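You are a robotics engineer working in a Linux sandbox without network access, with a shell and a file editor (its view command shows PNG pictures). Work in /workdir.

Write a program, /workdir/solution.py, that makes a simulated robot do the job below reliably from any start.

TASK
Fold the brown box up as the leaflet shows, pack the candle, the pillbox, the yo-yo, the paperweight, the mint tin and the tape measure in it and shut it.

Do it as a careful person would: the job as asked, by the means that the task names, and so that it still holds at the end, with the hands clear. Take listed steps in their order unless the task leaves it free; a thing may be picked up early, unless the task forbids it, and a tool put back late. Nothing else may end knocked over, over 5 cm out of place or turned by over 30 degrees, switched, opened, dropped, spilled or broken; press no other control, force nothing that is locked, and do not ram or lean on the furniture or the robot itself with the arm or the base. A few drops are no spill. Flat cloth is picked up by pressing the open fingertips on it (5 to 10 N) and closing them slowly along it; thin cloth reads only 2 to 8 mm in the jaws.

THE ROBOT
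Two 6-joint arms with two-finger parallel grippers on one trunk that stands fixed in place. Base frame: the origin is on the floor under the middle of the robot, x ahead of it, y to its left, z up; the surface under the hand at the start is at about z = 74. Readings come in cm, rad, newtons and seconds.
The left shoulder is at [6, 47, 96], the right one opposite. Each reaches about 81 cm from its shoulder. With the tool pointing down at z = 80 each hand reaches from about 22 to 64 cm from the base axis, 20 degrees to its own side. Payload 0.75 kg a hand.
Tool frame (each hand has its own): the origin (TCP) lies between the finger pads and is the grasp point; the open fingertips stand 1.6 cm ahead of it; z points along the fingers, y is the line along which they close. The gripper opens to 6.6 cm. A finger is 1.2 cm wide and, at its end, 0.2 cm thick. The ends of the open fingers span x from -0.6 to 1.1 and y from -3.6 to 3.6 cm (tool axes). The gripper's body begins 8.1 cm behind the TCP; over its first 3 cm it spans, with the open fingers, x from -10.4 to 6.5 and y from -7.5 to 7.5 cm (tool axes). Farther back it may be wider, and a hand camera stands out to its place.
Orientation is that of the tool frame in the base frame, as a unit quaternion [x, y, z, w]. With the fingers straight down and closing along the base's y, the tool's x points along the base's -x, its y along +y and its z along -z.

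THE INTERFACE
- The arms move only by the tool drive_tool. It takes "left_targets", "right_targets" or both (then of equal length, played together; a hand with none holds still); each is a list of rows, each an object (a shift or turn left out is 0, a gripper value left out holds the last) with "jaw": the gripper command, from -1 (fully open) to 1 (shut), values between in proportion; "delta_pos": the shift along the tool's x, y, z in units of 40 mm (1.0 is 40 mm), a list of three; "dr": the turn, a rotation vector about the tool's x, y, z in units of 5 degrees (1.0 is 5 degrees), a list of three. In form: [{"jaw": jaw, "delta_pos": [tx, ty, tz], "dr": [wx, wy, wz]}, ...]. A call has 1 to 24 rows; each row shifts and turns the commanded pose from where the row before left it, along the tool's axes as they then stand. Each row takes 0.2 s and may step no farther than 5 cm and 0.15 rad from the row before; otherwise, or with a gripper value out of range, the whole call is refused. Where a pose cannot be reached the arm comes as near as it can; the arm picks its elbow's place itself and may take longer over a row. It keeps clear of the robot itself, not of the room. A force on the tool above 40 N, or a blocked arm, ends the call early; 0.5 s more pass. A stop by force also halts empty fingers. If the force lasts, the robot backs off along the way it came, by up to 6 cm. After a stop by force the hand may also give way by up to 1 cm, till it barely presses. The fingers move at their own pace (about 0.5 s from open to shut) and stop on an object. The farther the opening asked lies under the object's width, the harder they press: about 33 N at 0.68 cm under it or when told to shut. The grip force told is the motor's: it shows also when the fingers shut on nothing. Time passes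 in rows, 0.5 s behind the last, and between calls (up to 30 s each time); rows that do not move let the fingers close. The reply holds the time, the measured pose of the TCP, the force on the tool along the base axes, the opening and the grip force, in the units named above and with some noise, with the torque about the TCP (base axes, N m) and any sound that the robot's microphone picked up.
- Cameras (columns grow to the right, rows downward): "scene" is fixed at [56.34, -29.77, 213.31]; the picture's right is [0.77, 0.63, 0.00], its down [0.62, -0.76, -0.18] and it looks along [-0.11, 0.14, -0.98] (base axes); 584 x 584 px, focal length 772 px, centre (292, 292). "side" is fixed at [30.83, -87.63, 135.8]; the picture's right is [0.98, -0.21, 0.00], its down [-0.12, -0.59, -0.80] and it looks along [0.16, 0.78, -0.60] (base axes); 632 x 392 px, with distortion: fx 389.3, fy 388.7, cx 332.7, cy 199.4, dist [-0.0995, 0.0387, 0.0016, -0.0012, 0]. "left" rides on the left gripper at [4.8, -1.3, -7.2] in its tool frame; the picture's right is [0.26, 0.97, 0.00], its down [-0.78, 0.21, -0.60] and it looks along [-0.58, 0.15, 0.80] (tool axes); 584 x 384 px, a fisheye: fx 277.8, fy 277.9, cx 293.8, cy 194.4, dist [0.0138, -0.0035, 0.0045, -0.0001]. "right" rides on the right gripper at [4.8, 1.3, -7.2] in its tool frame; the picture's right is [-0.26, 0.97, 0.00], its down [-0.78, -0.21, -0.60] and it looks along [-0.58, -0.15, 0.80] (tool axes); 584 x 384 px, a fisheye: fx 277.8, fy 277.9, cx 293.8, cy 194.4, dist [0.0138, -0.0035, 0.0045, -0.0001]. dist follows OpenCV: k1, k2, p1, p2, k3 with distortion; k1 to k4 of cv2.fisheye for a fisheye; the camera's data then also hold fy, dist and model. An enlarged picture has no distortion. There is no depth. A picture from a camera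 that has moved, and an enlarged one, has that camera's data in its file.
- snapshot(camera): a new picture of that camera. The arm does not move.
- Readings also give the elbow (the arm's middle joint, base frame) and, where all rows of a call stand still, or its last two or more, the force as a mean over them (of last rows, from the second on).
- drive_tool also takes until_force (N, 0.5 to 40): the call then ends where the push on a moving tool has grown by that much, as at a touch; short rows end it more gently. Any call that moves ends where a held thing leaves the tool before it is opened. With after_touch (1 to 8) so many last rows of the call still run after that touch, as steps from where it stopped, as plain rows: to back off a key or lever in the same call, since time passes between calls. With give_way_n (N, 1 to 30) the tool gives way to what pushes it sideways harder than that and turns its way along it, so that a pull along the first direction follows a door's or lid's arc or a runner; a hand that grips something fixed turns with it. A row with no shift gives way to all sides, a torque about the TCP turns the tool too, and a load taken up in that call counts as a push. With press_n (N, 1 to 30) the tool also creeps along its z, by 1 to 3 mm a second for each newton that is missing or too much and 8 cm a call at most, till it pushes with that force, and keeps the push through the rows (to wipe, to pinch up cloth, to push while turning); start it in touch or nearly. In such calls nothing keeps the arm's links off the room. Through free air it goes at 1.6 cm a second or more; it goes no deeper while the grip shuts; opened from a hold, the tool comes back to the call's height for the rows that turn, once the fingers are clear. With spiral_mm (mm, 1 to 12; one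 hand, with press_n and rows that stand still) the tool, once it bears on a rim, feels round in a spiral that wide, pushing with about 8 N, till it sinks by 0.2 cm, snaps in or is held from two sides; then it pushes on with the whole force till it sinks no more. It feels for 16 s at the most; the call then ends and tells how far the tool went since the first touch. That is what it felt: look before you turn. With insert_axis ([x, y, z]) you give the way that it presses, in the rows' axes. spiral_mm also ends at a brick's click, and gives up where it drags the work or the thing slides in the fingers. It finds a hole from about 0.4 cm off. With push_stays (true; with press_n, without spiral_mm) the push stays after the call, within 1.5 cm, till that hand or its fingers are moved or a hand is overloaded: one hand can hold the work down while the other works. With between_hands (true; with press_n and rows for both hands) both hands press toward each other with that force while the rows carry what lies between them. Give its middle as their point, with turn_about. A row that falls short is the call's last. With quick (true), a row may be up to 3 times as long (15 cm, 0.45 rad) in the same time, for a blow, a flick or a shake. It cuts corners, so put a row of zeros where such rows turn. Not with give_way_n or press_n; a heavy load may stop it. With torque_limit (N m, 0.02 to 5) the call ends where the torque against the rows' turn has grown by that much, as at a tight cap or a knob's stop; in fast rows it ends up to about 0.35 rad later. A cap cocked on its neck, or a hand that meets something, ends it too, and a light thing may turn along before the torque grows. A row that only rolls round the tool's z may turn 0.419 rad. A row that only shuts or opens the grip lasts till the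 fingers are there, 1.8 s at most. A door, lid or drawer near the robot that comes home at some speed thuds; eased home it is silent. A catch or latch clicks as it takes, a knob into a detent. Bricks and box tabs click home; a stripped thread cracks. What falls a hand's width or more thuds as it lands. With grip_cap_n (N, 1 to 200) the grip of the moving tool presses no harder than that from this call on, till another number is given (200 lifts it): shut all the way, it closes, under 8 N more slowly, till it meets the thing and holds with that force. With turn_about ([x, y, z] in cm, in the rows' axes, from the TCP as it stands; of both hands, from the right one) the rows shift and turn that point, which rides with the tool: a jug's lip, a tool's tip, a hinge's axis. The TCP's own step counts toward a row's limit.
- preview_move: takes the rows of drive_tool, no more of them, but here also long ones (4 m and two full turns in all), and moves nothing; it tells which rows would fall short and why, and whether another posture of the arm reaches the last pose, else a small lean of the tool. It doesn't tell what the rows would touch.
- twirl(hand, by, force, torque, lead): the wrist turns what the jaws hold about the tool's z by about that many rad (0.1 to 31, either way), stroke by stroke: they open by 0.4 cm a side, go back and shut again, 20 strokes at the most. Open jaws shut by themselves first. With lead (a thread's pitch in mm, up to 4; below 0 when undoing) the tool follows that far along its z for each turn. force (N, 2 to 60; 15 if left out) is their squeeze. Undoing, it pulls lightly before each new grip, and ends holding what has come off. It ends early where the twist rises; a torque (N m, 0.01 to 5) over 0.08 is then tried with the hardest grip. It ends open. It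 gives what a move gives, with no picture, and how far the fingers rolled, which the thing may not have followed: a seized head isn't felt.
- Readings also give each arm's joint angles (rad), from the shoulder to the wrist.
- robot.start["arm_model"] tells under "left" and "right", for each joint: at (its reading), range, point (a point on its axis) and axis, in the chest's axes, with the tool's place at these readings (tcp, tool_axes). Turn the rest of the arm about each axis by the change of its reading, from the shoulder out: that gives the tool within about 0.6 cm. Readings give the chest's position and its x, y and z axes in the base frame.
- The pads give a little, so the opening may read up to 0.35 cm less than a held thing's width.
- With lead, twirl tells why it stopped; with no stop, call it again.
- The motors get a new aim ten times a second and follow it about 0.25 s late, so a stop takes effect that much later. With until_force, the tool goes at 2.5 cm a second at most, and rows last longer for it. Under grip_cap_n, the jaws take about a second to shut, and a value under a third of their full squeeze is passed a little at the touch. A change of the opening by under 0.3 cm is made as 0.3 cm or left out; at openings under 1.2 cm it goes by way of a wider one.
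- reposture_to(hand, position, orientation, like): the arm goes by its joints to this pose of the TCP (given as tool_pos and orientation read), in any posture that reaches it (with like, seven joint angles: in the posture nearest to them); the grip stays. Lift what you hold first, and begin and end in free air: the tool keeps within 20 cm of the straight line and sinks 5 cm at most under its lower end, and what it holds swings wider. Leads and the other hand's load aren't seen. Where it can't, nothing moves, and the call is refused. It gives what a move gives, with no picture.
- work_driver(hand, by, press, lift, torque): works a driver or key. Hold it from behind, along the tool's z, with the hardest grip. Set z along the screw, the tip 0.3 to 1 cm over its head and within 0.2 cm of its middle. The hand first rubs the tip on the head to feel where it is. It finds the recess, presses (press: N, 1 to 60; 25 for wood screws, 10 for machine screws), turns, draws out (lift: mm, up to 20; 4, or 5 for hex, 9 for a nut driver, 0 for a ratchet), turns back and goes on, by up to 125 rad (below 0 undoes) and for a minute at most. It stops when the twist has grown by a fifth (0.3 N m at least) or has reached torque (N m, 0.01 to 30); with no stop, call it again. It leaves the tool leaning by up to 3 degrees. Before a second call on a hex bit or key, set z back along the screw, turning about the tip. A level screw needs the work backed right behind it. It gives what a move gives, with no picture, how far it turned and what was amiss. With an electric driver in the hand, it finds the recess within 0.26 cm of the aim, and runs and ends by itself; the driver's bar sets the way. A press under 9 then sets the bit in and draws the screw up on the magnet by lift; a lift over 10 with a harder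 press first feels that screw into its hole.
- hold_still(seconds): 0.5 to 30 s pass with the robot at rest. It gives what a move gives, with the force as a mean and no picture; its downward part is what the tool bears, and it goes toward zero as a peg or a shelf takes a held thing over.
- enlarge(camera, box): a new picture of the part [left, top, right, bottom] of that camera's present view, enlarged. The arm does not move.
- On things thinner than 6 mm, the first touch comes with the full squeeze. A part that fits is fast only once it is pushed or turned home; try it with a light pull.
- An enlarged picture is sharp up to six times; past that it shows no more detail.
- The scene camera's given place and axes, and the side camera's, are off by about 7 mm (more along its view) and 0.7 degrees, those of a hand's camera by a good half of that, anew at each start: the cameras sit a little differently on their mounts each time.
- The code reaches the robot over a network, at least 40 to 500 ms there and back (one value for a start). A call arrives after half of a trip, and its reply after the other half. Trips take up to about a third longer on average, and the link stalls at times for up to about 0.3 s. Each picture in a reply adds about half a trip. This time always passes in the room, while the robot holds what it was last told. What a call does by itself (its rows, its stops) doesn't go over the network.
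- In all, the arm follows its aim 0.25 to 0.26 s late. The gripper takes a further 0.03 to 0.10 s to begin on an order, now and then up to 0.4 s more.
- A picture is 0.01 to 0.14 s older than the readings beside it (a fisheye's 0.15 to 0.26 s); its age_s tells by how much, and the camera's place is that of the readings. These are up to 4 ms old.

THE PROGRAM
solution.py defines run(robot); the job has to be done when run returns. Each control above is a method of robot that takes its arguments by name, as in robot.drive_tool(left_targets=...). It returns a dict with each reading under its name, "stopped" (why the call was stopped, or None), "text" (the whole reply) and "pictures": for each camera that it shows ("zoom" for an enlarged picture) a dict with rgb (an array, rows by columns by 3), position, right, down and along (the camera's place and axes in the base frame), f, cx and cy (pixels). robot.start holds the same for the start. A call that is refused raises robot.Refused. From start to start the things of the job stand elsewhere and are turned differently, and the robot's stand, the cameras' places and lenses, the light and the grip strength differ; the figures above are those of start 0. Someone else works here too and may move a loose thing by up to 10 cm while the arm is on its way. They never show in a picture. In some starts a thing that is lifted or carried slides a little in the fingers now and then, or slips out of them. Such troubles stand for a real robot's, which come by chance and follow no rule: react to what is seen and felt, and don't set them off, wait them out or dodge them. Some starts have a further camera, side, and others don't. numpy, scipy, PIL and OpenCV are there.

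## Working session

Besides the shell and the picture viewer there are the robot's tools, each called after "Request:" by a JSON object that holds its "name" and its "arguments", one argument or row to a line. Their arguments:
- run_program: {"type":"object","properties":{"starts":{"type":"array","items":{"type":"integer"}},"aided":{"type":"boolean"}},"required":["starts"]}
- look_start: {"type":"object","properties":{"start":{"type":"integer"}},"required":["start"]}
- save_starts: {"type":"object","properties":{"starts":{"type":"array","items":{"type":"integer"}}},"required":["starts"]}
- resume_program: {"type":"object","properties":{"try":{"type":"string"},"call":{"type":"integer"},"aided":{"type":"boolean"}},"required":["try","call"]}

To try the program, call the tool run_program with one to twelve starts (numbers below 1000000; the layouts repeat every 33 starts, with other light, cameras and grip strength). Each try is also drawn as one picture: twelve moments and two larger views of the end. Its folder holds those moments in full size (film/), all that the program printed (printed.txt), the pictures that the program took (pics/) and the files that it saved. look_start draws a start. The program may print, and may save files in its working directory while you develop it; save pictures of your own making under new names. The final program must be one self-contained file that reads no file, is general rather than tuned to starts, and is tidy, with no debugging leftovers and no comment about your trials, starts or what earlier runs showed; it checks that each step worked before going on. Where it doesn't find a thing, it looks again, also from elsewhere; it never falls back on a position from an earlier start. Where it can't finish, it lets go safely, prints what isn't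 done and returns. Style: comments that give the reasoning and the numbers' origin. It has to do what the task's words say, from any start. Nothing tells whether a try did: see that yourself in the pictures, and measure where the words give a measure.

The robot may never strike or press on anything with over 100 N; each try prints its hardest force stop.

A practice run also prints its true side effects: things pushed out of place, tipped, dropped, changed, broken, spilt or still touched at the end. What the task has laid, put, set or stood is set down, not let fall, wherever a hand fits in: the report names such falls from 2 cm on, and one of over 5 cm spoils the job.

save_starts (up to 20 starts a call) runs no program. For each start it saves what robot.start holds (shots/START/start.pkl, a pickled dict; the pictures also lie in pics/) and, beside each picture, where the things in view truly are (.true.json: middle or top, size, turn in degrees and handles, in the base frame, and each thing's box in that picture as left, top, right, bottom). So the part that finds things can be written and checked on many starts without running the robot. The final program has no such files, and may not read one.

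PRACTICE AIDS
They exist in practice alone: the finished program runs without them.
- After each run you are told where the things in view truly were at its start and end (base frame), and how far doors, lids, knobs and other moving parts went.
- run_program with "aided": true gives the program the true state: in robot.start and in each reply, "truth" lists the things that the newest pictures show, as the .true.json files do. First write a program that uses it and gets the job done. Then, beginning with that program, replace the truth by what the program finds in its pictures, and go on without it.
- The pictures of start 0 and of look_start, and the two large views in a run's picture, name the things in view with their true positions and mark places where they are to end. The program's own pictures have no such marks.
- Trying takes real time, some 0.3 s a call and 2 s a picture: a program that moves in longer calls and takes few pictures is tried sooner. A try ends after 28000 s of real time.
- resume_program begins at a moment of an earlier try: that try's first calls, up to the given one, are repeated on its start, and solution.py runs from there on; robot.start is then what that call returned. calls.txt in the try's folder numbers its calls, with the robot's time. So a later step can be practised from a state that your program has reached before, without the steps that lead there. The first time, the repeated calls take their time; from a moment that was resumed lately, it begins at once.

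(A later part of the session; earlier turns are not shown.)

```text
truly, at the start (base frame, cm): brown box middle [43.5, -23.3, 74.1], turned -172.0 degrees; candle middle [46.6, 24.4, 76.2], turned 172.0 degrees; brown box inside top [43.6, -23.5, 74.3], turned -172.0 degrees; pillbox middle [37.6, 25.6, 75.8], turned 172.0 degrees; yo-yo middle [45.4, 15.5, 76.2], turned 172.0 degrees; paperweight middle [36.4, 16.7, 75.9], turned 172.0 degrees; mint tin middle [44.2, 6.6, 75.7], turned 172.0 degrees; tape measure middle [35.3, 8.0, 75.7], turned 172.0 degrees; brown box right front ear middle [29.7, -14.0, 74.1], turned to -0.0 degrees (shut 90.0, open 0.0); blue kit board middle [40.9, 16.1, 74.4], turned 172.0 degrees; brown box inner wall middle [41.3, -7.5, 74.1], turned to 0.0 degrees (shut 90.0, open 0.0); brown box wall top middle [41.6, -10.0, 74.1], turned to -0.0 degrees (shut 90.0, open 0.0); brown box front wall middle [42.0, -12.5, 74.1], turned to -0.0 degrees (shut 90.0, open 0.0); brown box right side middle [31.3, -25.1, 74.1], turned to 0.0 degrees (shut 90.0, open 0.0); brown box left front ear middle [54.2, -10.5, 74.1], turned to -0.0 degrees (shut 90.0, open 0.0); brown box right back ear middle [32.8, -35.9, 74.1], turned to 0.0 degrees (shut 90.0, open 0.0)
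truly, at the end (base frame, cm): brown box middle [40.2, -9.3, 74.1], turned -175.0 degrees; candle middle [34.4, -13.0, 75.6], turned 118.0 degrees; brown box inside top [40.2, -9.5, 74.3], turned -175.0 degrees; pillbox middle [33.4, -7.0, 75.2], turned -152.0 degrees; yo-yo middle [40.2, -13.2, 75.6], turned 132.0 degrees; paperweight middle [38.9, -6.6, 75.3], turned -115.0 degrees; mint tin middle [46.1, -12.4, 75.1], turned 94.0 degrees; tape measure middle [45.6, -5.8, 75.2], turned 134.0 degrees; brown box right back ear middle [33.4, -18.3, 76.4], turned to 89.6 degrees (shut 90.0, open 0.0); brown box back wall middle [41.0, -18.0, 76.4], turned to 87.5 degrees (shut 90.0, open 0.0); blue kit board middle [40.9, 16.1, 74.4], turned 172.0 degrees; brown box left back ear middle [48.6, -16.9, 76.4], turned to 89.6 degrees (shut 90.0, open 0.0); brown box lid middle [40.3, -10.0, 78.3], turned to 94.8 degrees (shut 90.0, open 0.0); brown box right lid wing middle [30.6, -10.6, 76.6], turned to 90.1 degrees (shut 90.0, open 0.0); brown box right side middle [30.1, -10.2, 76.4], turned to 89.6 degrees (shut 90.0, open 0.0); brown box right front ear middle [32.2, -1.7, 76.4], turned to 89.6 degrees (shut 90.0, open 0.0)
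truly, parts that move: brown box right front ear turns from 90 (shut) to 0 (open) degrees: -0 at the start, -17.8 to 127.6 on the way, 89.6 at the end; brown box inner wall turns from 90 (shut) to 0 (open) degrees: 0 at the start, -1.1 to 108.8 on the way, 87.1 at the end; brown box wall top turns from 90 (shut) to 0 (open) degrees: -0 at the start, -0.1 to 98.7 on the way, 92 at the end; brown box front wall turns from 90 (shut) to 0 (open) degrees: -0 at the start, -0.1 to 93.9 on the way, 89.4 at the end; brown box right side turns from 90 (shut) to 0 (open) degrees: 0 at the start, 0 to 144.3 on the way, 89.6 at the end; brown box left front ear turns from 90 (shut) to 0 (open) degrees: -0 at the start, -27.8 to 118.2 on the way, 89.5 at the end; brown box right back ear turns from 90 (shut) to 0 (open) degrees: 0 at the start, -17.9 to 172 on the way, 89.6 at the end; brown box back wall turns from 90 (shut) to 0 (open) degrees: -0 at the start, -1.2 to 90.7 on the way, 87.5 at the end
Stopped (the force on the tool passed its limit at 40 N); looking again.

start 251: the program ran to its end; ended at 2173 s after 1248 calls; force stops 1, the hardest at 40 N; side effects: none; picture: runs/136_start251/film.png
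truly, at the start (base frame, cm): brown box middle [43.4, -0.8, 74.1], turned 178.0 degrees; candle middle [34.0, 31.9, 76.2], turned -88.0 degrees; brown box inside top [43.4, -1.0, 74.3], turned 178.0 degrees; pillbox middle [34.4, 22.9, 75.8], turned -88.0 degrees; yo-yo middle [43.0, 32.3, 76.2], turned -88.0 degrees; paperweight middle [43.3, 23.3, 75.9], turned -88.0 degrees; mint tin middle [52.0, 32.7, 75.7], turned -88.0 degrees; tape measure middle [52.1, 23.6, 75.7], turned -88.0 degrees; brown box right side middle [31.0, -0.5, 74.1], turned to 0.0 degrees (shut 90.0, open 0.0); brown box right back ear middle [30.7, -11.3, 74.1], turned to 0.0 degrees (shut 90.0, open 0.0); brown box right front ear middle [31.4, 10.7, 74.1], turned to -0.0 degrees (shut 90.0, open 0.0); blue kit board middle [43.2, 27.8, 74.4], turned -88.0 degrees; brown box back wall middle [43.1, -11.8, 74.1], turned to -0.0 degrees (shut 90.0, open 0.0); brown box front wall middle [43.8, 10.1, 74.1], turned to -0.0 degrees (shut 90.0, open 0.0); brown box wall top middle [43.8, 12.7, 74.1], turned to -0.0 degrees (shut 90.0, open 0.0); brown box right lid wing middle [31.3, -22.1, 74.1], turned to 0.0 degrees (shut 90.0, open 0.0)
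truly, at the end (base frame, cm): brown box middle [37.9, -10.4, 74.1], turned -173.0 degrees; candle middle [32.5, -13.8, 75.6], turned -29.0 degrees; brown box inside top [38.0, -10.6, 74.3], turned -173.0 degrees; pillbox middle [31.3, -7.6, 75.2], turned -35.0 degrees; yo-yo middle [37.8, -14.1, 75.6], turned -79.0 degrees; paperweight middle [36.7, -7.4, 75.3], turned 128.0 degrees; mint tin middle [43.5, -12.8, 75.1], turned -84.0 degrees; tape measure middle [43.0, -6.5, 75.2], turned -127.0 degrees; brown box right back ear middle [31.4, -19.6, 76.4], turned to 90.6 degrees (shut 90.0, open 0.0); brown box back wall middle [39.0, -19.1, 76.4], turned to 87.5 degrees (shut 90.0, open 0.0); blue kit board middle [43.2, 27.8, 74.4], turned -88.0 degrees; brown box left back ear middle [46.5, -17.8, 76.4], turned to 90.0 degrees (shut 90.0, open 0.0); brown box lid middle [38.0, -11.1, 78.3], turned to 94.8 degrees (shut 90.0, open 0.0); brown box right lid wing middle [28.5, -12.0, 76.6], turned to 93.2 degrees (shut 90.0, open 0.0); brown box right side middle [27.9, -11.6, 76.4], turned to 90.0 degrees (shut 90.0, open 0.0); brown box left lid wing middle [47.4, -9.7, 76.6], turned to 96.8 degrees (shut 90.0, open 0.0)
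truly, parts that move: brown box right side turns from 90 (shut) to 0 (open) degrees: 0 at the start, 0 to 148.6 on the way, 90 at the end; brown box right back ear turns from 90 (shut) to 0 (open) degrees: 0 at the start, -34.9 to 172 on the way, 90.6 at the end; brown box right front ear turns from 90 (shut) to 0 (open) degrees: -0 at the start, -35 to 124.9 on the way, 89.6 at the end; brown box back wall turns from 90 (shut) to 0 (open) degrees: -0 at the start, -1 to 90.8 on the way, 87.5 at the end; brown box front wall turns from 90 (shut) to 0 (open) degrees: -0 at the start, -0.2 to 92.4 on the way, 89.4 at the end; brown box wall top turns from 90 (shut) to 0 (open) degrees: -0 at the start, -0 to 98.1 on the way, 81 at the end; brown box right lid wing turns from 90 (shut) to 0 (open) degrees: 0 at the start, 0 to 164.3 on the way, 93.2 at the end; brown box lid turns from 90 (shut) to 0 (open) degrees: 0 at the start, -1.3 to 94.8 on the way, 94.8 at the end
Stopped (the force on the tool passed its limit at 40 N); looking again.
Stopped (the grip on the tape measure is amiss); looking again.

start 252: the program ran to its end; ended at 2169 s after 1115 calls; force stops 0; side effects: none; picture: runs/136_start252/film.png
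truly, at the start (base frame, cm): brown box middle [46.2, -14.8, 74.1], turned 150.0 degrees; candle middle [39.1, 12.5, 76.2], turned 0.0 degrees; brown box inside top [46.2, -15.0, 74.3], turned 150.0 degrees; pillbox middle [48.1, 12.5, 75.8], turned 0.0 degrees; yo-yo middle [39.1, 21.5, 76.2], turned 0.0 degrees; paperweight middle [48.1, 21.5, 75.9], turned 0.0 degrees; mint tin middle [39.2, 30.5, 75.7], turned 0.0 degrees; tape measure middle [48.2, 30.3, 75.7], turned 0.0 degrees; brown box right side middle [35.5, -8.6, 74.1], turned to 0.0 degrees (shut 90.0, open 0.0); brown box right back ear middle [30.1, -18.1, 74.1], turned to 0.0 degrees (shut 90.0, open 0.0); blue kit board middle [43.6, 21.5, 74.4], turned 0.0 degrees; brown box right front ear middle [41.0, 1.1, 74.1], turned to -0.0 degrees (shut 90.0, open 0.0); brown box right lid wing middle [25.6, -27.9, 74.1], turned to 0.0 degrees (shut 90.0, open 0.0); brown box back wall middle [40.8, -24.3, 74.1], turned to -0.0 degrees (shut 90.0, open 0.0); brown box front wall middle [51.7, -5.3, 74.1], turned to -0.0 degrees (shut 90.0, open 0.0); brown box wall top middle [52.9, -3.1, 74.1], turned to -0.0 degrees (shut 90.0, open 0.0)
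truly, at the end (base frame, cm): brown box middle [40.6, -11.3, 74.1], turned -168.0 degrees; candle middle [35.1, -15.6, 75.6], turned -55.0 degrees; brown box inside top [40.7, -11.5, 74.3], turned -168.0 degrees; pillbox middle [33.7, -9.4, 75.2], turned -3.0 degrees; yo-yo middle [40.9, -15.0, 75.6], turned 57.0 degrees; paperweight middle [38.7, -8.5, 75.3], turned 12.0 degrees; mint tin middle [47.0, -13.0, 75.1], turned -78.0 degrees; tape measure middle [45.4, -7.4, 75.2], turned -3.0 degrees; brown box right back ear middle [35.0, -21.0, 76.4], turned to 89.4 degrees (shut 90.0, open 0.0); brown box back wall middle [42.5, -19.9, 76.4], turned to 86.9 degrees (shut 90.0, open 0.0); blue kit board middle [43.7, 21.6, 74.4], turned 0.0 degrees; brown box right lid wing middle [31.4, -13.7, 77.4], turned to 93.8 degrees (shut 90.0, open 0.0); brown box lid middle [40.8, -12.0, 79.1], turned to 89.7 degrees (shut 90.0, open 0.0); brown box right side middle [30.8, -13.4, 76.4], turned to 90.8 degrees (shut 90.0, open 0.0); brown box left back ear middle [49.9, -17.8, 76.4], turned to 89.3 degrees (shut 90.0, open 0.0); brown box left lid wing middle [50.2, -9.6, 77.4], turned to 91.6 degrees (shut 90.0, open 0.0)
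truly, parts that move: brown box right side turns from 90 (shut) to 0 (open) degrees: 0 at the start, 0 to 147 on the way, 90.8 at the end; brown box right back ear turns from 90 (shut) to 0 (open) degrees: 0 at the start, -28.1 to 172 on the way, 89.4 at the end; brown box right front ear turns from 90 (shut) to 0 (open) degrees: -0 at the start, -28.1 to 124.7 on the way, 89.6 at the end; brown box right lid wing turns from 90 (shut) to 0 (open) degrees: 0 at the start, 0 to 164.7 on the way, 93.8 at the end; brown box back wall turns from 90 (shut) to 0 (open) degrees: -0 at the start, -1.2 to 90.8 on the way, 86.9 at the end; brown box front wall turns from 90 (shut) to 0 (open) degrees: -0 at the start, -0.5 to 90.7 on the way, 89.4 at the end; brown box wall top turns from 90 (shut) to 0 (open) degrees: -0 at the start, -0 to 97.3 on the way, 82.8 at the end; brown box left lid wing turns from 90 (shut) to 0 (open) degrees: 0 at the start, 0 to 172 on the way, 91.6 at the end

start 253: the program ran to its end; ended at 1823 s after 1056 calls; force stops 0; side effects: none; picture: runs/136_start253/film.png
truly, at the start (base frame, cm): brown box middle [42.0, -15.4, 74.1], turned -154.0 degrees; candle middle [34.2, 23.9, 76.2], turned -92.0 degrees; brown box inside top [42.1, -15.6, 74.3], turned -154.0 degrees; pillbox middle [34.0, 14.9, 75.8], turned -92.0 degrees; yo-yo middle [43.2, 23.6, 76.2], turned -92.0 degrees; paperweight middle [43.0, 14.6, 75.9], turned -92.0 degrees; mint tin middle [52.2, 23.4, 75.7], turned -92.0 degrees; tape measure middle [51.7, 14.4, 75.7], turned -92.0 degrees; brown box right front ear middle [26.0, -10.8, 74.1], turned to -0.0 degrees (shut 90.0, open 0.0); brown box wall top middle [36.1, -3.3, 74.1],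 turned to -0.0 degrees (shut 90.0, open 0.0); brown box inner wall middle [35.0, -1.0, 74.1], turned to 0.0 degrees (shut 90.0, open 0.0); brown box front wall middle [37.2, -5.6, 74.1], turned to -0.0 degrees (shut 90.0, open 0.0); blue kit board middle [43.1, 19.1, 74.4], turned -92.0 degrees; brown box right side middle [30.8, -20.9, 74.1], turned to 0.0 degrees (shut 90.0, open 0.0); brown box left front ear middle [48.3, 0.0, 74.1], turned to -0.0 degrees (shut 90.0, open 0.0); brown box right back ear middle [35.6, -30.6, 74.1], turned to 0.0 degrees (shut 90.0, open 0.0)
truly, at the end (base frame, cm): brown box middle [36.3, -11.3, 74.1], turned -177.0 degrees; candle middle [30.5, -14.5, 75.6], turned -91.0 degrees; brown box inside top [36.3, -11.5, 74.3], turned -177.0 degrees; pillbox middle [29.6, -8.6, 75.2], turned -89.0 degrees; yo-yo middle [36.3, -15.3, 75.6], turned -89.0 degrees; paperweight middle [35.6, -8.6, 75.3], turned -118.0 degrees; mint tin middle [42.5, -14.2, 75.1], turned -87.0 degrees; tape measure middle [41.5, -7.8, 75.2], turned -89.0 degrees; brown box back wall middle [36.8, -20.1, 76.4], turned to 87.1 degrees (shut 90.0, open 0.0); brown box right back ear middle [29.2, -20.1, 76.4], turned to 89.4 degrees (shut 90.0, open 0.0); brown box left back ear middle [44.4, -19.2, 76.4], turned to 89.3 degrees (shut 90.0, open 0.0); brown box lid middle [36.4, -12.1, 78.8], turned to 91.6 degrees (shut 90.0, open 0.0); blue kit board middle [43.1, 19.1, 74.4], turned -92.0 degrees; brown box right lid wing middle [26.7, -12.3, 77.1], turned to 91.0 degrees (shut 90.0, open 0.0); brown box right side middle [26.2, -11.9, 76.4], turned to 89.5 degrees (shut 90.0, open 0.0); brown box left lid wing middle [45.9, -11.1, 77.1], turned to 94.3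 degrees (shut 90.0, open 0.0)
truly, parts that move: brown box right front ear turns from 90 (shut) to 0 (open) degrees: -0 at the start, -26.1 to 127 on the way, 89.6 at the end; brown box wall top turns from 90 (shut) to 0 (open) degrees: -0 at the start, -0 to 98.4 on the way, 83 at the end; brown box inner wall turns from 90 (shut) to 0 (open) degrees: 0 at the start, -0.9 to 109.1 on the way, 96 at the end; brown box front wall turns from 90 (shut) to 0 (open) degrees: -0 at the start, -0.3 to 90.7 on the way, 89.4 at the end; brown box right side turns from 90 (shut) to 0 (open) degrees: 0 at the start, 0 to 145.9 on the way, 89.5 at the end; brown box left front ear turns from 90 (shut) to 0 (open) degrees: -0 at the start, -7.6 to 124.4 on the way, 90.5 at the end; brown box right back ear turns from 90 (shut) to 0 (open) degrees: 0 at the start, -26.1 to 172 on the way, 89.4 at the end; brown box right lid wing turns from 90 (shut) to 0 (open) degrees: 0 at the start, 0 to 163.8 on the way, 91 at the end

start 254: the program ran to its end; ended at 1967 s after 1008 calls; force stops 1, the hardest at 48 N; side effects: none; picture: runs/136_start254/film.png
truly, at the start (base frame, cm): brown box middle [41.7, -18.4, 74.1], turned 156.0 degrees; candle middle [31.7, 19.7, 76.2], turned -98.0 degrees; brown box inside top [41.6, -18.5, 74.3], turned 156.0 degrees; pillbox middle [30.4, 10.7, 75.8], turned -98.0 degrees; yo-yo middle [40.6, 18.4, 76.2], turned -98.0 degrees; paperweight middle [39.3, 9.5, 75.9], turned -98.0 degrees; mint tin middle [49.5, 17.1, 75.7], turned -98.0 degrees; tape measure middle [48.0, 8.3, 75.7], turned -98.0 degrees; blue kit board middle [39.9, 13.9, 74.4], turned -98.0 degrees; brown box right side middle [30.3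, -13.4, 74.1], turned to 0.0 degrees (shut 90.0, open 0.0); towel basket middle [58.5, 44.0, 77.5], turned -90.0 degrees; dishtowel middle [61.2, 42.7, 76.5], its own corners [[61.6, 55.6, 74.5], [54.3, 41.8, 74.7], [67.2, 31.1, 74.5], [67.6, 44.0, 76.1]], 22% lying open; brown box right front ear middle [34.8, -3.2, 74.1], turned to -0.0 degrees (shut 90.0, open 0.0); brown box front wall middle [46.1, -8.4, 74.1], turned to -0.0 degrees (shut 90.0, open 0.0); brown box wall top middle [47.1, -6.0, 74.1], turned to -0.0 degrees (shut 90.0, open 0.0); brown box right back ear middle [26.0, -23.4, 74.1], turned to 0.0 degrees (shut 90.0, open 0.0)
truly, at the end (base frame, cm): brown box middle [37.2, -14.1, 74.2], turned -177.0 degrees; candle middle [31.7, 19.7, 76.2], turned -98.0 degrees; brown box inside top [37.2, -14.3, 74.3], turned -177.0 degrees; pillbox middle [30.4, 10.7, 75.8], turned -98.0 degrees; yo-yo middle [40.6, 18.4, 76.2], turned -98.0 degrees; paperweight middle [39.3, 9.5, 75.9], turned -98.0 degrees; mint tin middle [49.5, 17.1, 75.7], turned -98.0 degrees; tape measure middle [48.0, 8.3, 75.7], turned -98.0 degrees; brown box right lid wing middle [27.0, -36.4, 74.2], turned to 1.7 degrees (shut 90.0, open 0.0); brown box lid flap middle [39.0, -45.4, 74.2], turned to 0.2 degrees (shut 90.0, open 0.0); brown box lid middle [38.4, -35.4, 74.1], turned to 0.0 degrees (shut 90.0, open 0.0); blue kit board middle [39.9, 13.9, 74.4], turned -98.0 degrees; brown box right back ear middle [29.8, -24.0, 76.4], turned to 63.1 degrees (shut 90.0, open 0.0); brown box left lid wing middle [48.0, -35.2, 75.9], turned to 93.0 degrees (shut 90.0, open 0.0); brown box back wall middle [37.8, -25.0, 74.2], turned to -0.0 degrees (shut 90.0, open 0.0); brown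 box left back ear middle [45.7, -23.2, 76.4], turned to 62.5 degrees (shut 90.0, open 0.0)
truly, parts that move: brown box right side turns from 90 (shut) to 0 (open) degrees: 0 at the start, 0 to 145.8 on the way, 88.7 at the end; brown box right front ear turns from 90 (shut) to 0 (open) degrees: -0 at the start, -20.7 to 131 on the way, 89.6 at the end; brown box front wall turns from 90 (shut) to 0 (open) degrees: -0 at the start, -1 to 90.7 on the way, 89.4 at the end; brown box wall top turns from 90 (shut) to 0 (open) degrees: -0 at the start, -0 to 98.6 on the way, 80.9 at the end; brown box right back ear turns from 90 (shut) to 0 (open) degrees: 0 at the start, -20.9 to 123.2 on the way, 63.1 at the end; brown box left lid wing turns from 90 (shut) to 0 (open) degrees: 0 at the start, 0 to 162 on the way, 93 at the end; brown box lid turns from 90 (shut) to 0 (open) degrees: 0 at the start, -0.1 to 0.2 on the way, 0 at the end; brown box lid flap turns from 90 (shut) to 0 (open) degrees: 0 at the start, 0 to 0.2 on the way, 0.2 at the end
Stopped (the force on the tool passed its limit at 48 N); looking again.
Giving up: folding the near wing does not take. Not done: folding the near wing, folding the tuck, squaring the back ears, raising the back wall, packing the candle, the pillbox, the yo-yo, the paperweight, the mint tin, the tape measure, shutting the lid.

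start 255: the program ran to its end; ended at 2153 s after 1112 calls; force stops 0; side effects: none; picture: runs/136_start255/film.png
truly, at the start (base frame, cm): brown box middle [43.9, -7.4, 74.1], turned -171.0 degrees; candle middle [68.0, 20.6, 76.2], turned 90.0 degrees; brown box inside top [44.0, -7.6, 74.3], turned -171.0 degrees; pillbox middle [68.0, 29.6, 75.8], turned 90.0 degrees; yo-yo middle [59.0, 20.6, 76.2], turned 90.0 degrees; paperweight middle [59.0, 29.6, 75.9], turned 90.0 degrees; mint tin middle [50.0, 20.6, 75.7], turned 90.0 degrees; tape measure middle [50.3, 29.6, 75.7], turned 90.0 degrees; brown box right side middle [31.7, -9.5, 74.1], turned to 0.0 degrees (shut 90.0, open 0.0); brown box right front ear middle [29.9, 1.6, 74.1], turned to -0.0 degrees (shut 90.0, open 0.0); brown box right back ear middle [33.5, -20.2, 74.1], turned to 0.0 degrees (shut 90.0, open 0.0); brown box front wall middle [42.2, 3.3, 74.1], turned to -0.0 degrees (shut 90.0, open 0.0); brown box back wall middle [45.7, -18.2, 74.1], turned to -0.0 degrees (shut 90.0, open 0.0); brown box wall top middle [41.7, 5.9, 74.1], turned to -0.0 degrees (shut 90.0, open 0.0); brown box inner wall middle [41.3, 8.4, 74.1], turned to 0.0 degrees (shut 90.0, open 0.0); brown box left side middle [56.2, -5.4, 74.1], turned to 0.0 degrees (shut 90.0, open 0.0)
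truly, at the end (base frame, cm): brown box middle [42.1, -8.3, 74.1], turned -172.0 degrees; candle middle [36.8, -12.2, 75.6], turned 82.0 degrees; brown box inside top [42.1, -8.4, 74.3], turned -172.0 degrees; pillbox middle [35.7, -6.2, 75.2], turned 83.0 degrees; yo-yo middle [42.1, -12.4, 75.6], turned 34.0 degrees; paperweight middle [41.1, -5.6, 75.3], turned 68.0 degrees; mint tin middle [48.1, -10.7, 75.1], turned 98.0 degrees; tape measure middle [47.8, -4.8, 75.2], turned 85.0 degrees; brown box right back ear middle [35.7, -17.6, 76.4], turned to 90.1 degrees (shut 90.0, open 0.0); brown box back wall middle [43.4, -16.9, 76.4], turned to 88.0 degrees (shut 90.0, open 0.0); brown box right lid wing middle [32.6, -10.0, 76.6], turned to 91.5 degrees (shut 90.0, open 0.0); brown box right side middle [32.1, -9.7, 76.4], turned to 89.5 degrees (shut 90.0, open 0.0); brown box lid middle [42.2, -8.9, 78.3], turned to 94.2 degrees (shut 90.0, open 0.0); brown box left back ear middle [50.8, -15.4, 76.4], turned to 90.1 degrees (shut 90.0, open 0.0); brown box right front ear middle [33.7, -1.0, 76.4], turned to 89.6 degrees (shut 90.0, open 0.0); brown box wall top middle [40.9, 0.0, 78.6], turned to 92.3 degrees (shut 90.0, open 0.0)
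truly, parts that move: brown box right side turns from 90 (shut) to 0 (open) degrees: 0 at the start, 0 to 150.2 on the way, 89.5 at the end; brown box right front ear turns from 90 (shut) to 0 (open) degrees: -0 at the start, -39.9 to 133 on the way, 89.6 at the end; brown box right back ear turns from 90 (shut) to 0 (open) degrees: 0 at the start, -39.8 to 172 on the way, 90.1 at the end; brown box front wall turns from 90 (shut) to 0 (open) degrees: -0 at the start, -0.1 to 90.7 on the way, 89.4 at the end; brown box back wall turns from 90 (shut) to 0 (open) degrees: -0 at the start, -0.8 to 90.7 on the way, 88 at the end; brown box wall top turns from 90 (shut) to 0 (open) degrees: -0 at the start, -0 to 98.4 on the way, 92.3 at the end; brown box inner wall turns from 90 (shut) to 0 (open) degrees: 0 at the start, -0.6 to 109.5 on the way, 86.8 at the end; brown box left side turns from 90 (shut) to 0 (open) degrees: 0 at the start, 0 to 142.7 on the way, 89.5 at the end
Stopped (the yo-yo is not where it was); looking again.
Stopped (the grip on the tape measure is amiss); looking again.

start 256: the program ran to its end; ended at 1976 s after 1087 calls; force stops 1, the hardest at 40 N; side effects: none; picture: runs/136_start256/film.png
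truly, at the start (base frame, cm): brown box middle [42.5, -14.9, 74.1], turned 162.0 degrees; candle middle [30.8, 26.1, 76.2], turned -91.0 degrees; brown box inside top [42.5, -15.0, 74.3], turned 162.0 degrees; pillbox middle [30.6, 17.1, 75.8], turned -91.0 degrees; yo-yo middle [39.8, 26.0, 76.2], turned -91.0 degrees; paperweight middle [39.6, 17.0, 75.9], turned -91.0 degrees; mint tin middle [48.8, 25.9, 75.7], turned -91.0 degrees; tape measure middle [48.4, 16.9, 75.7], turned -91.0 degrees; brown box right front ear middle [34.1, -0.5, 74.1], turned to -0.0 degrees (shut 90.0, open 0.0); blue kit board middle [39.7, 21.5, 74.4], turned -91.0 degrees; brown box right side middle [30.7, -11.1, 74.1], turned to 0.0 degrees (shut 90.0, open 0.0); brown box front wall middle [45.9, -4.5, 74.1], turned to -0.0 degrees (shut 90.0, open 0.0); brown box wall top middle [46.7, -2.0, 74.1], turned to -0.0 degrees (shut 90.0, open 0.0); brown box inner wall middle [47.4, 0.4, 74.1], turned to 0.0 degrees (shut 90.0, open 0.0); brown box right back ear middle [27.4, -21.4, 74.1], turned to 0.0 degrees (shut 90.0, open 0.0); brown box back wall middle [39.2, -25.3, 74.1], turned to -0.0 degrees (shut 90.0, open 0.0)
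truly, at the end (base frame, cm): brown box middle [39.1, -11.0, 74.1], turned -172.0 degrees; candle middle [33.8, -14.9, 75.6], turned 172.0 degrees; brown box inside top [39.2, -11.2, 74.3], turned -172.0 degrees; pillbox middle [32.6, -8.5, 75.2], turned -84.0 degrees; yo-yo middle [38.7, -14.8, 75.6], turned -22.0 degrees; paperweight middle [37.9, -8.2, 75.3], turned -174.0 degrees; mint tin middle [45.4, -13.3, 75.1], turned -83.0 degrees; tape measure middle [43.8, -7.4, 75.2], turned -83.0 degrees; brown box right back ear middle [32.7, -20.3, 76.4], turned to 89.9 degrees (shut 90.0, open 0.0); brown box back wall middle [40.4, -19.7, 76.4], turned to 87.3 degrees (shut 90.0, open 0.0); blue kit board middle [39.7, 21.5, 74.4], turned -91.0 degrees; brown box lid middle [39.2, -11.7, 78.6], turned to 93.2 degrees (shut 90.0, open 0.0); brown box left back ear middle [47.9, -18.2, 76.4], turned to 89.8 degrees (shut 90.0, open 0.0); brown box right lid wing middle [29.7, -12.8, 76.8], turned to 92.5 degrees (shut 90.0, open 0.0); brown box right side middle [29.1, -12.4, 76.4], turned to 89.3 degrees (shut 90.0, open 0.0); brown box left lid wing middle [48.7, -10.1, 76.8], turned to 93.5 degrees (shut 90.0, open 0.0)
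truly, parts that move: brown box right front ear turns from 90 (shut) to 0 (open) degrees: -0 at the start, -23 to 131.9 on the way, 89.6 at the end; brown box right side turns from 90 (shut) to 0 (open) degrees: 0 at the start, 0 to 144.3 on the way, 89.3 at the end; brown box front wall turns from 90 (shut) to 0 (open) degrees: -0 at the start, -0.5 to 90.7 on the way, 89.4 at the end; brown box wall top turns from 90 (shut) to 0 (open) degrees: -0 at the start, -0.1 to 98.5 on the way, 80.6 at the end; brown box inner wall turns from 90 (shut) to 0 (open) degrees: 0 at the start, -0.4 to 109.9 on the way, 98.4 at the end; brown box right back ear turns from 90 (shut) to 0 (open) degrees: 0 at the start, -22.9 to 172 on the way, 89.9 at the end; brown box back wall turns from 90 (shut) to 0 (open) degrees: -0 at the start, -0.5 to 90.7 on the way, 87.3 at the end; brown box left back ear turns from 90 (shut) to 0 (open) degrees: 0 at the start, -12.9 to 172 on the way, 89.8 at the end
Stopped (the force on the tool passed its limit at 40 N); looking again.
Stopped (the grip on the tape measure is amiss); looking again.

start 257: the program ran to its end; ended at 2314 s after 1096 calls; force stops 0; side effects: none; picture: runs/136_start257/film.png
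truly, at the start (base frame, cm): brown box middle [47.2, -15.0, 74.1], turned 175.0 degrees; candle middle [48.1, 28.7, 76.2], turned 179.0 degrees; brown box inside top [47.2, -15.2, 74.3], turned 175.0 degrees; pillbox middle [39.1, 28.9, 75.8], turned 179.0 degrees; yo-yo middle [47.9, 19.7, 76.2], turned 179.0 degrees; paperweight middle [38.9, 19.9, 75.9], turned 179.0 degrees; mint tin middle [47.7, 10.7, 75.7], turned 179.0 degrees; tape measure middle [38.7, 11.2, 75.7], turned 179.0 degrees; brown box right side middle [34.8, -13.9, 74.1], turned to 0.0 degrees (shut 90.0, open 0.0); brown box right front ear middle [35.8, -2.7, 74.1], turned to -0.0 degrees (shut 90.0, open 0.0); blue kit board middle [43.4, 19.8, 74.4], turned 179.0 degrees; brown box front wall middle [48.2, -4.1, 74.1], turned to -0.0 degrees (shut 90.0, open 0.0); brown box wall top middle [48.4, -1.5, 74.1], turned to -0.0 degrees (shut 90.0, open 0.0); brown box right back ear middle [33.9, -24.7, 74.1], turned to 0.0 degrees (shut 90.0, open 0.0); brown box inner wall middle [48.6, 1.0, 74.1], turned to 0.0 degrees (shut 90.0, open 0.0); towel basket middle [68.5, 39.0, 77.5], turned -90.0 degrees
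truly, at the end (base frame, cm): brown box middle [40.4, -9.2, 74.1], turned -177.0 degrees; candle middle [34.3, -12.7, 75.6], turned -171.0 degrees; brown box inside top [40.4, -9.4, 74.3], turned -177.0 degrees; pillbox middle [33.6, -6.6, 75.2], turned 167.0 degrees; yo-yo middle [40.2, -13.1, 75.6], turned 168.0 degrees; paperweight middle [39.6, -6.4, 75.3], turned -177.0 degrees; mint tin middle [46.0, -12.3, 75.1], turned 92.0 degrees; tape measure middle [46.4, -5.9, 75.2], turned 138.0 degrees; brown box right back ear middle [33.3, -18.0, 76.4], turned to 89.4 degrees (shut 90.0, open 0.0); brown box back wall middle [41.0, -18.0, 76.4], turned to 87.7 degrees (shut 90.0, open 0.0); blue kit board middle [43.4, 19.8, 74.4], turned 179.0 degrees; brown box left back ear middle [48.5, -17.1, 76.4], turned to 89.4 degrees (shut 90.0, open 0.0); brown box lid middle [40.5, -9.9, 78.3], turned to 94.5 degrees (shut 90.0, open 0.0); brown box right lid wing middle [30.9, -10.2, 76.6], turned to 93.1 degrees (shut 90.0, open 0.0); brown box right side middle [30.3, -9.8, 76.4], turned to 89.5 degrees (shut 90.0, open 0.0); brown box right front ear middle [32.6, -1.3, 76.4], turned to 89.6 degrees (shut 90.0, open 0.0)
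truly, parts that move: brown box right side turns from 90 (shut) to 0 (open) degrees: 0 at the start, 0 to 145.1 on the way, 89.5 at the end; brown box right front ear turns from 90 (shut) to 0 (open) degrees: -0 at the start, -24.4 to 130.6 on the way, 89.6 at the end; brown box front wall turns from 90 (shut) to 0 (open) degrees: -0 at the start, -0.3 to 90.7 on the way, 89.3 at the end; brown box wall top turns from 90 (shut) to 0 (open) degrees: -0 at the start, -0 to 98.5 on the way, 88 at the end; brown box right back ear turns from 90 (shut) to 0 (open) degrees: 0 at the start, -24.4 to 172 on the way, 89.4 at the end; brown box inner wall turns from 90 (shut) to 0 (open) degrees: 0 at the start, -0.5 to 108.6 on the way, 91.1 at the end; brown box lid turns from 90 (shut) to 0 (open) degrees: 0 at the start, -0.8 to 94.6 on the way, 94.5 at the end; brown box lid flap turns from 90 (shut) to 0 (open) degrees: 0 at the start, 0 to 134.6 on the way, 85.2 at the end
Stopped (the held thing left the tool); looking again.

start 274: the program ran to its end; ended at 2351 s after 1155 calls; force stops 2, the hardest at 42 N; side effects: none; picture: runs/136_start274/film.png
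truly, at the start (base frame, cm): brown box middle [45.9, -13.0, 74.1], turned 148.0 degrees; candle middle [33.9, 21.8, 76.2], turned -88.0 degrees; brown box inside top [45.8, -13.1, 74.3], turned 148.0 degrees; pillbox middle [34.3, 12.9, 75.8], turned -88.0 degrees; yo-yo middle [42.9, 22.2, 76.2], turned -88.0 degrees; paperweight middle [43.3, 13.2, 75.9], turned -88.0 degrees; mint tin middle [51.9, 22.6, 75.7], turned -88.0 degrees; tape measure middle [52.1, 13.6, 75.7], turned -88.0 degrees; brown box right side middle [35.3, -6.4, 74.1], turned to 0.0 degrees (shut 90.0, open 0.0); brown box right back ear middle [29.7, -15.7, 74.1], turned to 0.0 degrees (shut 90.0, open 0.0); brown box back wall middle [40.2, -22.3, 74.1], turned to -0.0 degrees (shut 90.0, open 0.0); brown box right front ear middle [41.2, 3.1, 74.1], turned to -0.0 degrees (shut 90.0, open 0.0); blue kit board middle [43.1, 17.7, 74.4], turned -88.0 degrees; brown box right lid wing middle [24.8, -25.4, 74.1], turned to 0.0 degrees (shut 90.0, open 0.0); brown box front wall middle [51.7, -3.7, 74.1], turned to -0.0 degrees (shut 90.0, open 0.0); towel basket middle [63.5, 49.0, 77.5], turned -90.0 degrees
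truly, at the end (base frame, cm): brown box middle [38.4, -11.3, 74.1], turned -172.0 degrees; candle middle [32.6, -15.3, 75.6], turned -140.0 degrees; brown box inside top [38.4, -11.5, 74.3], turned -172.0 degrees; pillbox middle [31.3, -9.6, 75.2], turned -125.0 degrees; yo-yo middle [38.8, -15.3, 75.6], turned -138.0 degrees; paperweight middle [37.3, -8.5, 75.3], turned -173.0 degrees; mint tin middle [44.0, -14.0, 75.1], turned -83.0 degrees; tape measure middle [43.3, -8.0, 75.2], turned -96.0 degrees; brown box right back ear middle [31.9, -20.6, 76.4], turned to 89.7 degrees (shut 90.0, open 0.0); brown box back wall middle [39.5, -20.0, 76.4], turned to 87.9 degrees (shut 90.0, open 0.0); blue kit board middle [43.1, 17.7, 74.4], turned -88.0 degrees; brown box left back ear middle [47.0, -18.5, 76.4], turned to 90.0 degrees (shut 90.0, open 0.0); brown box lid middle [38.4, -11.9, 78.3], turned to 94.3 degrees (shut 90.0, open 0.0); brown box right lid wing middle [28.9, -13.0, 76.6], turned to 93.6 degrees (shut 90.0, open 0.0); brown box right side middle [28.3, -12.6, 76.4], turned to 89.5 degrees (shut 90.0, open 0.0); brown box left lid wing middle [48.0, -10.5, 76.6], turned to 92.7 degrees (shut 90.0, open 0.0)
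truly, parts that move: brown box right side turns from 90 (shut) to 0 (open) degrees: 0 at the start, 0 to 144.7 on the way, 89.5 at the end; brown box right back ear turns from 90 (shut) to 0 (open) degrees: 0 at the start, -18 to 172 on the way, 89.7 at the end; brown box back wall turns from 90 (shut) to 0 (open) degrees: -0 at the start, -0.6 to 90.7 on the way, 87.9 at the end; brown box right front ear turns from 90 (shut) to 0 (open) degrees: -0 at the start, -17.8 to 131.7 on the way, 89.6 at the end; brown box right lid wing turns from 90 (shut) to 0 (open) degrees: 0 at the start, 0 to 164.1 on the way, 93.6 at the end; brown box front wall turns from 90 (shut) to 0 (open) degrees: -0 at the start, -0.5 to 90.7 on the way, 89.4 at the end; brown box left lid wing turns from 90 (shut) to 0 (open) degrees: 0 at the start, 0 to 162.4 on the way, 92.7 at the end; brown box lid flap turns from 90 (shut) to 0 (open) degrees: 0 at the start, 0 to 132.9 on the way, 85.5 at the end
Stopped (the force on the tool passed its limit at 40 N); looking again.
Stopped (the force on the tool passed its limit at 42 N); looking again.
Stopped (the grip on the tape measure is amiss); looking again.
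```

```bash
cd /workdir; cat runs/136_start254/printed.txt; ls runs/136_start254 runs/136_start254/film; tail -150 runs/136_start254/calls.txt | cut -c1-200 | head -30; ls runs/136_start254/pics | tail -30
```

```text
Stopped (the force on the tool passed its limit at 48 N); looking again.
Giving up: folding the near wing does not take. Not done: folding the near wing, folding the tuck, squaring the back ears, raising the back wall, packing the candle, the pillbox, the yo-yo, the paperweight, the mint tin, the tape measure, shutting the lid.
runs/136_start254:
calls.txt
film
film.png
pics
printed.txt
solution.py

runs/136_start254/film:
00_0s.png
01_37s.png
02_96s.png
03_166s.png
04_262s.png
05_413s.png
06_643s.png
07_802s.png
08_987s.png
09_1217s.png
10_1599s.png
11_1967s.png
859 1676.2 s drive_tool
860 1677.4 s drive_tool
861 1678.7 s drive_tool
862 1684.8 s drive_tool
863 1686.5 s drive_tool
864 1688.2 s drive_tool
865 1689.5 s drive_tool
866 1691.4 s drive_tool
867 1695.2 s drive_tool
868 1695.5 s enlarge
869 1696.1 s snapshot
870 1702.3 s drive_tool
871 1702.7 s enlarge
872 1704.8 s drive_tool
873 1705.8 s drive_tool
874 1707.0 s drive_tool
875 1708.1 s drive_tool
876 1709.3 s drive_tool
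877 1710.6 s drive_tool
878 1711.9 s drive_tool
879 1713.2 s drive_tool
880 1714.5 s drive_tool
881 1715.7 s drive_tool
882 1717.0 s drive_tool
883 1718.3 s drive_tool
884 1724.4 s drive_tool
885 1726.2 s drive_tool
886 1727.9 s drive_tool
887 1729.2 s drive_tool
888 1731.0 s drive_tool
911_zoom.json
911_zoom.png
912_right.json
912_right.png
914_zoom.json
914_zoom.png
934_zoom.json
934_zoom.png
935_right.json
935_right.png
937_zoom.json
937_zoom.png
956_zoom.json
956_zoom.png
957_right.json
957_right.png
960_zoom.json
960_zoom.png
970_zoom.json
970_zoom.png
971_right.json
971_right.png
974_zoom.json
974_zoom.png
993_zoom.json
993_zoom.png
994_right.json
994_right.png
996_zoom.json
996_zoom.png
```

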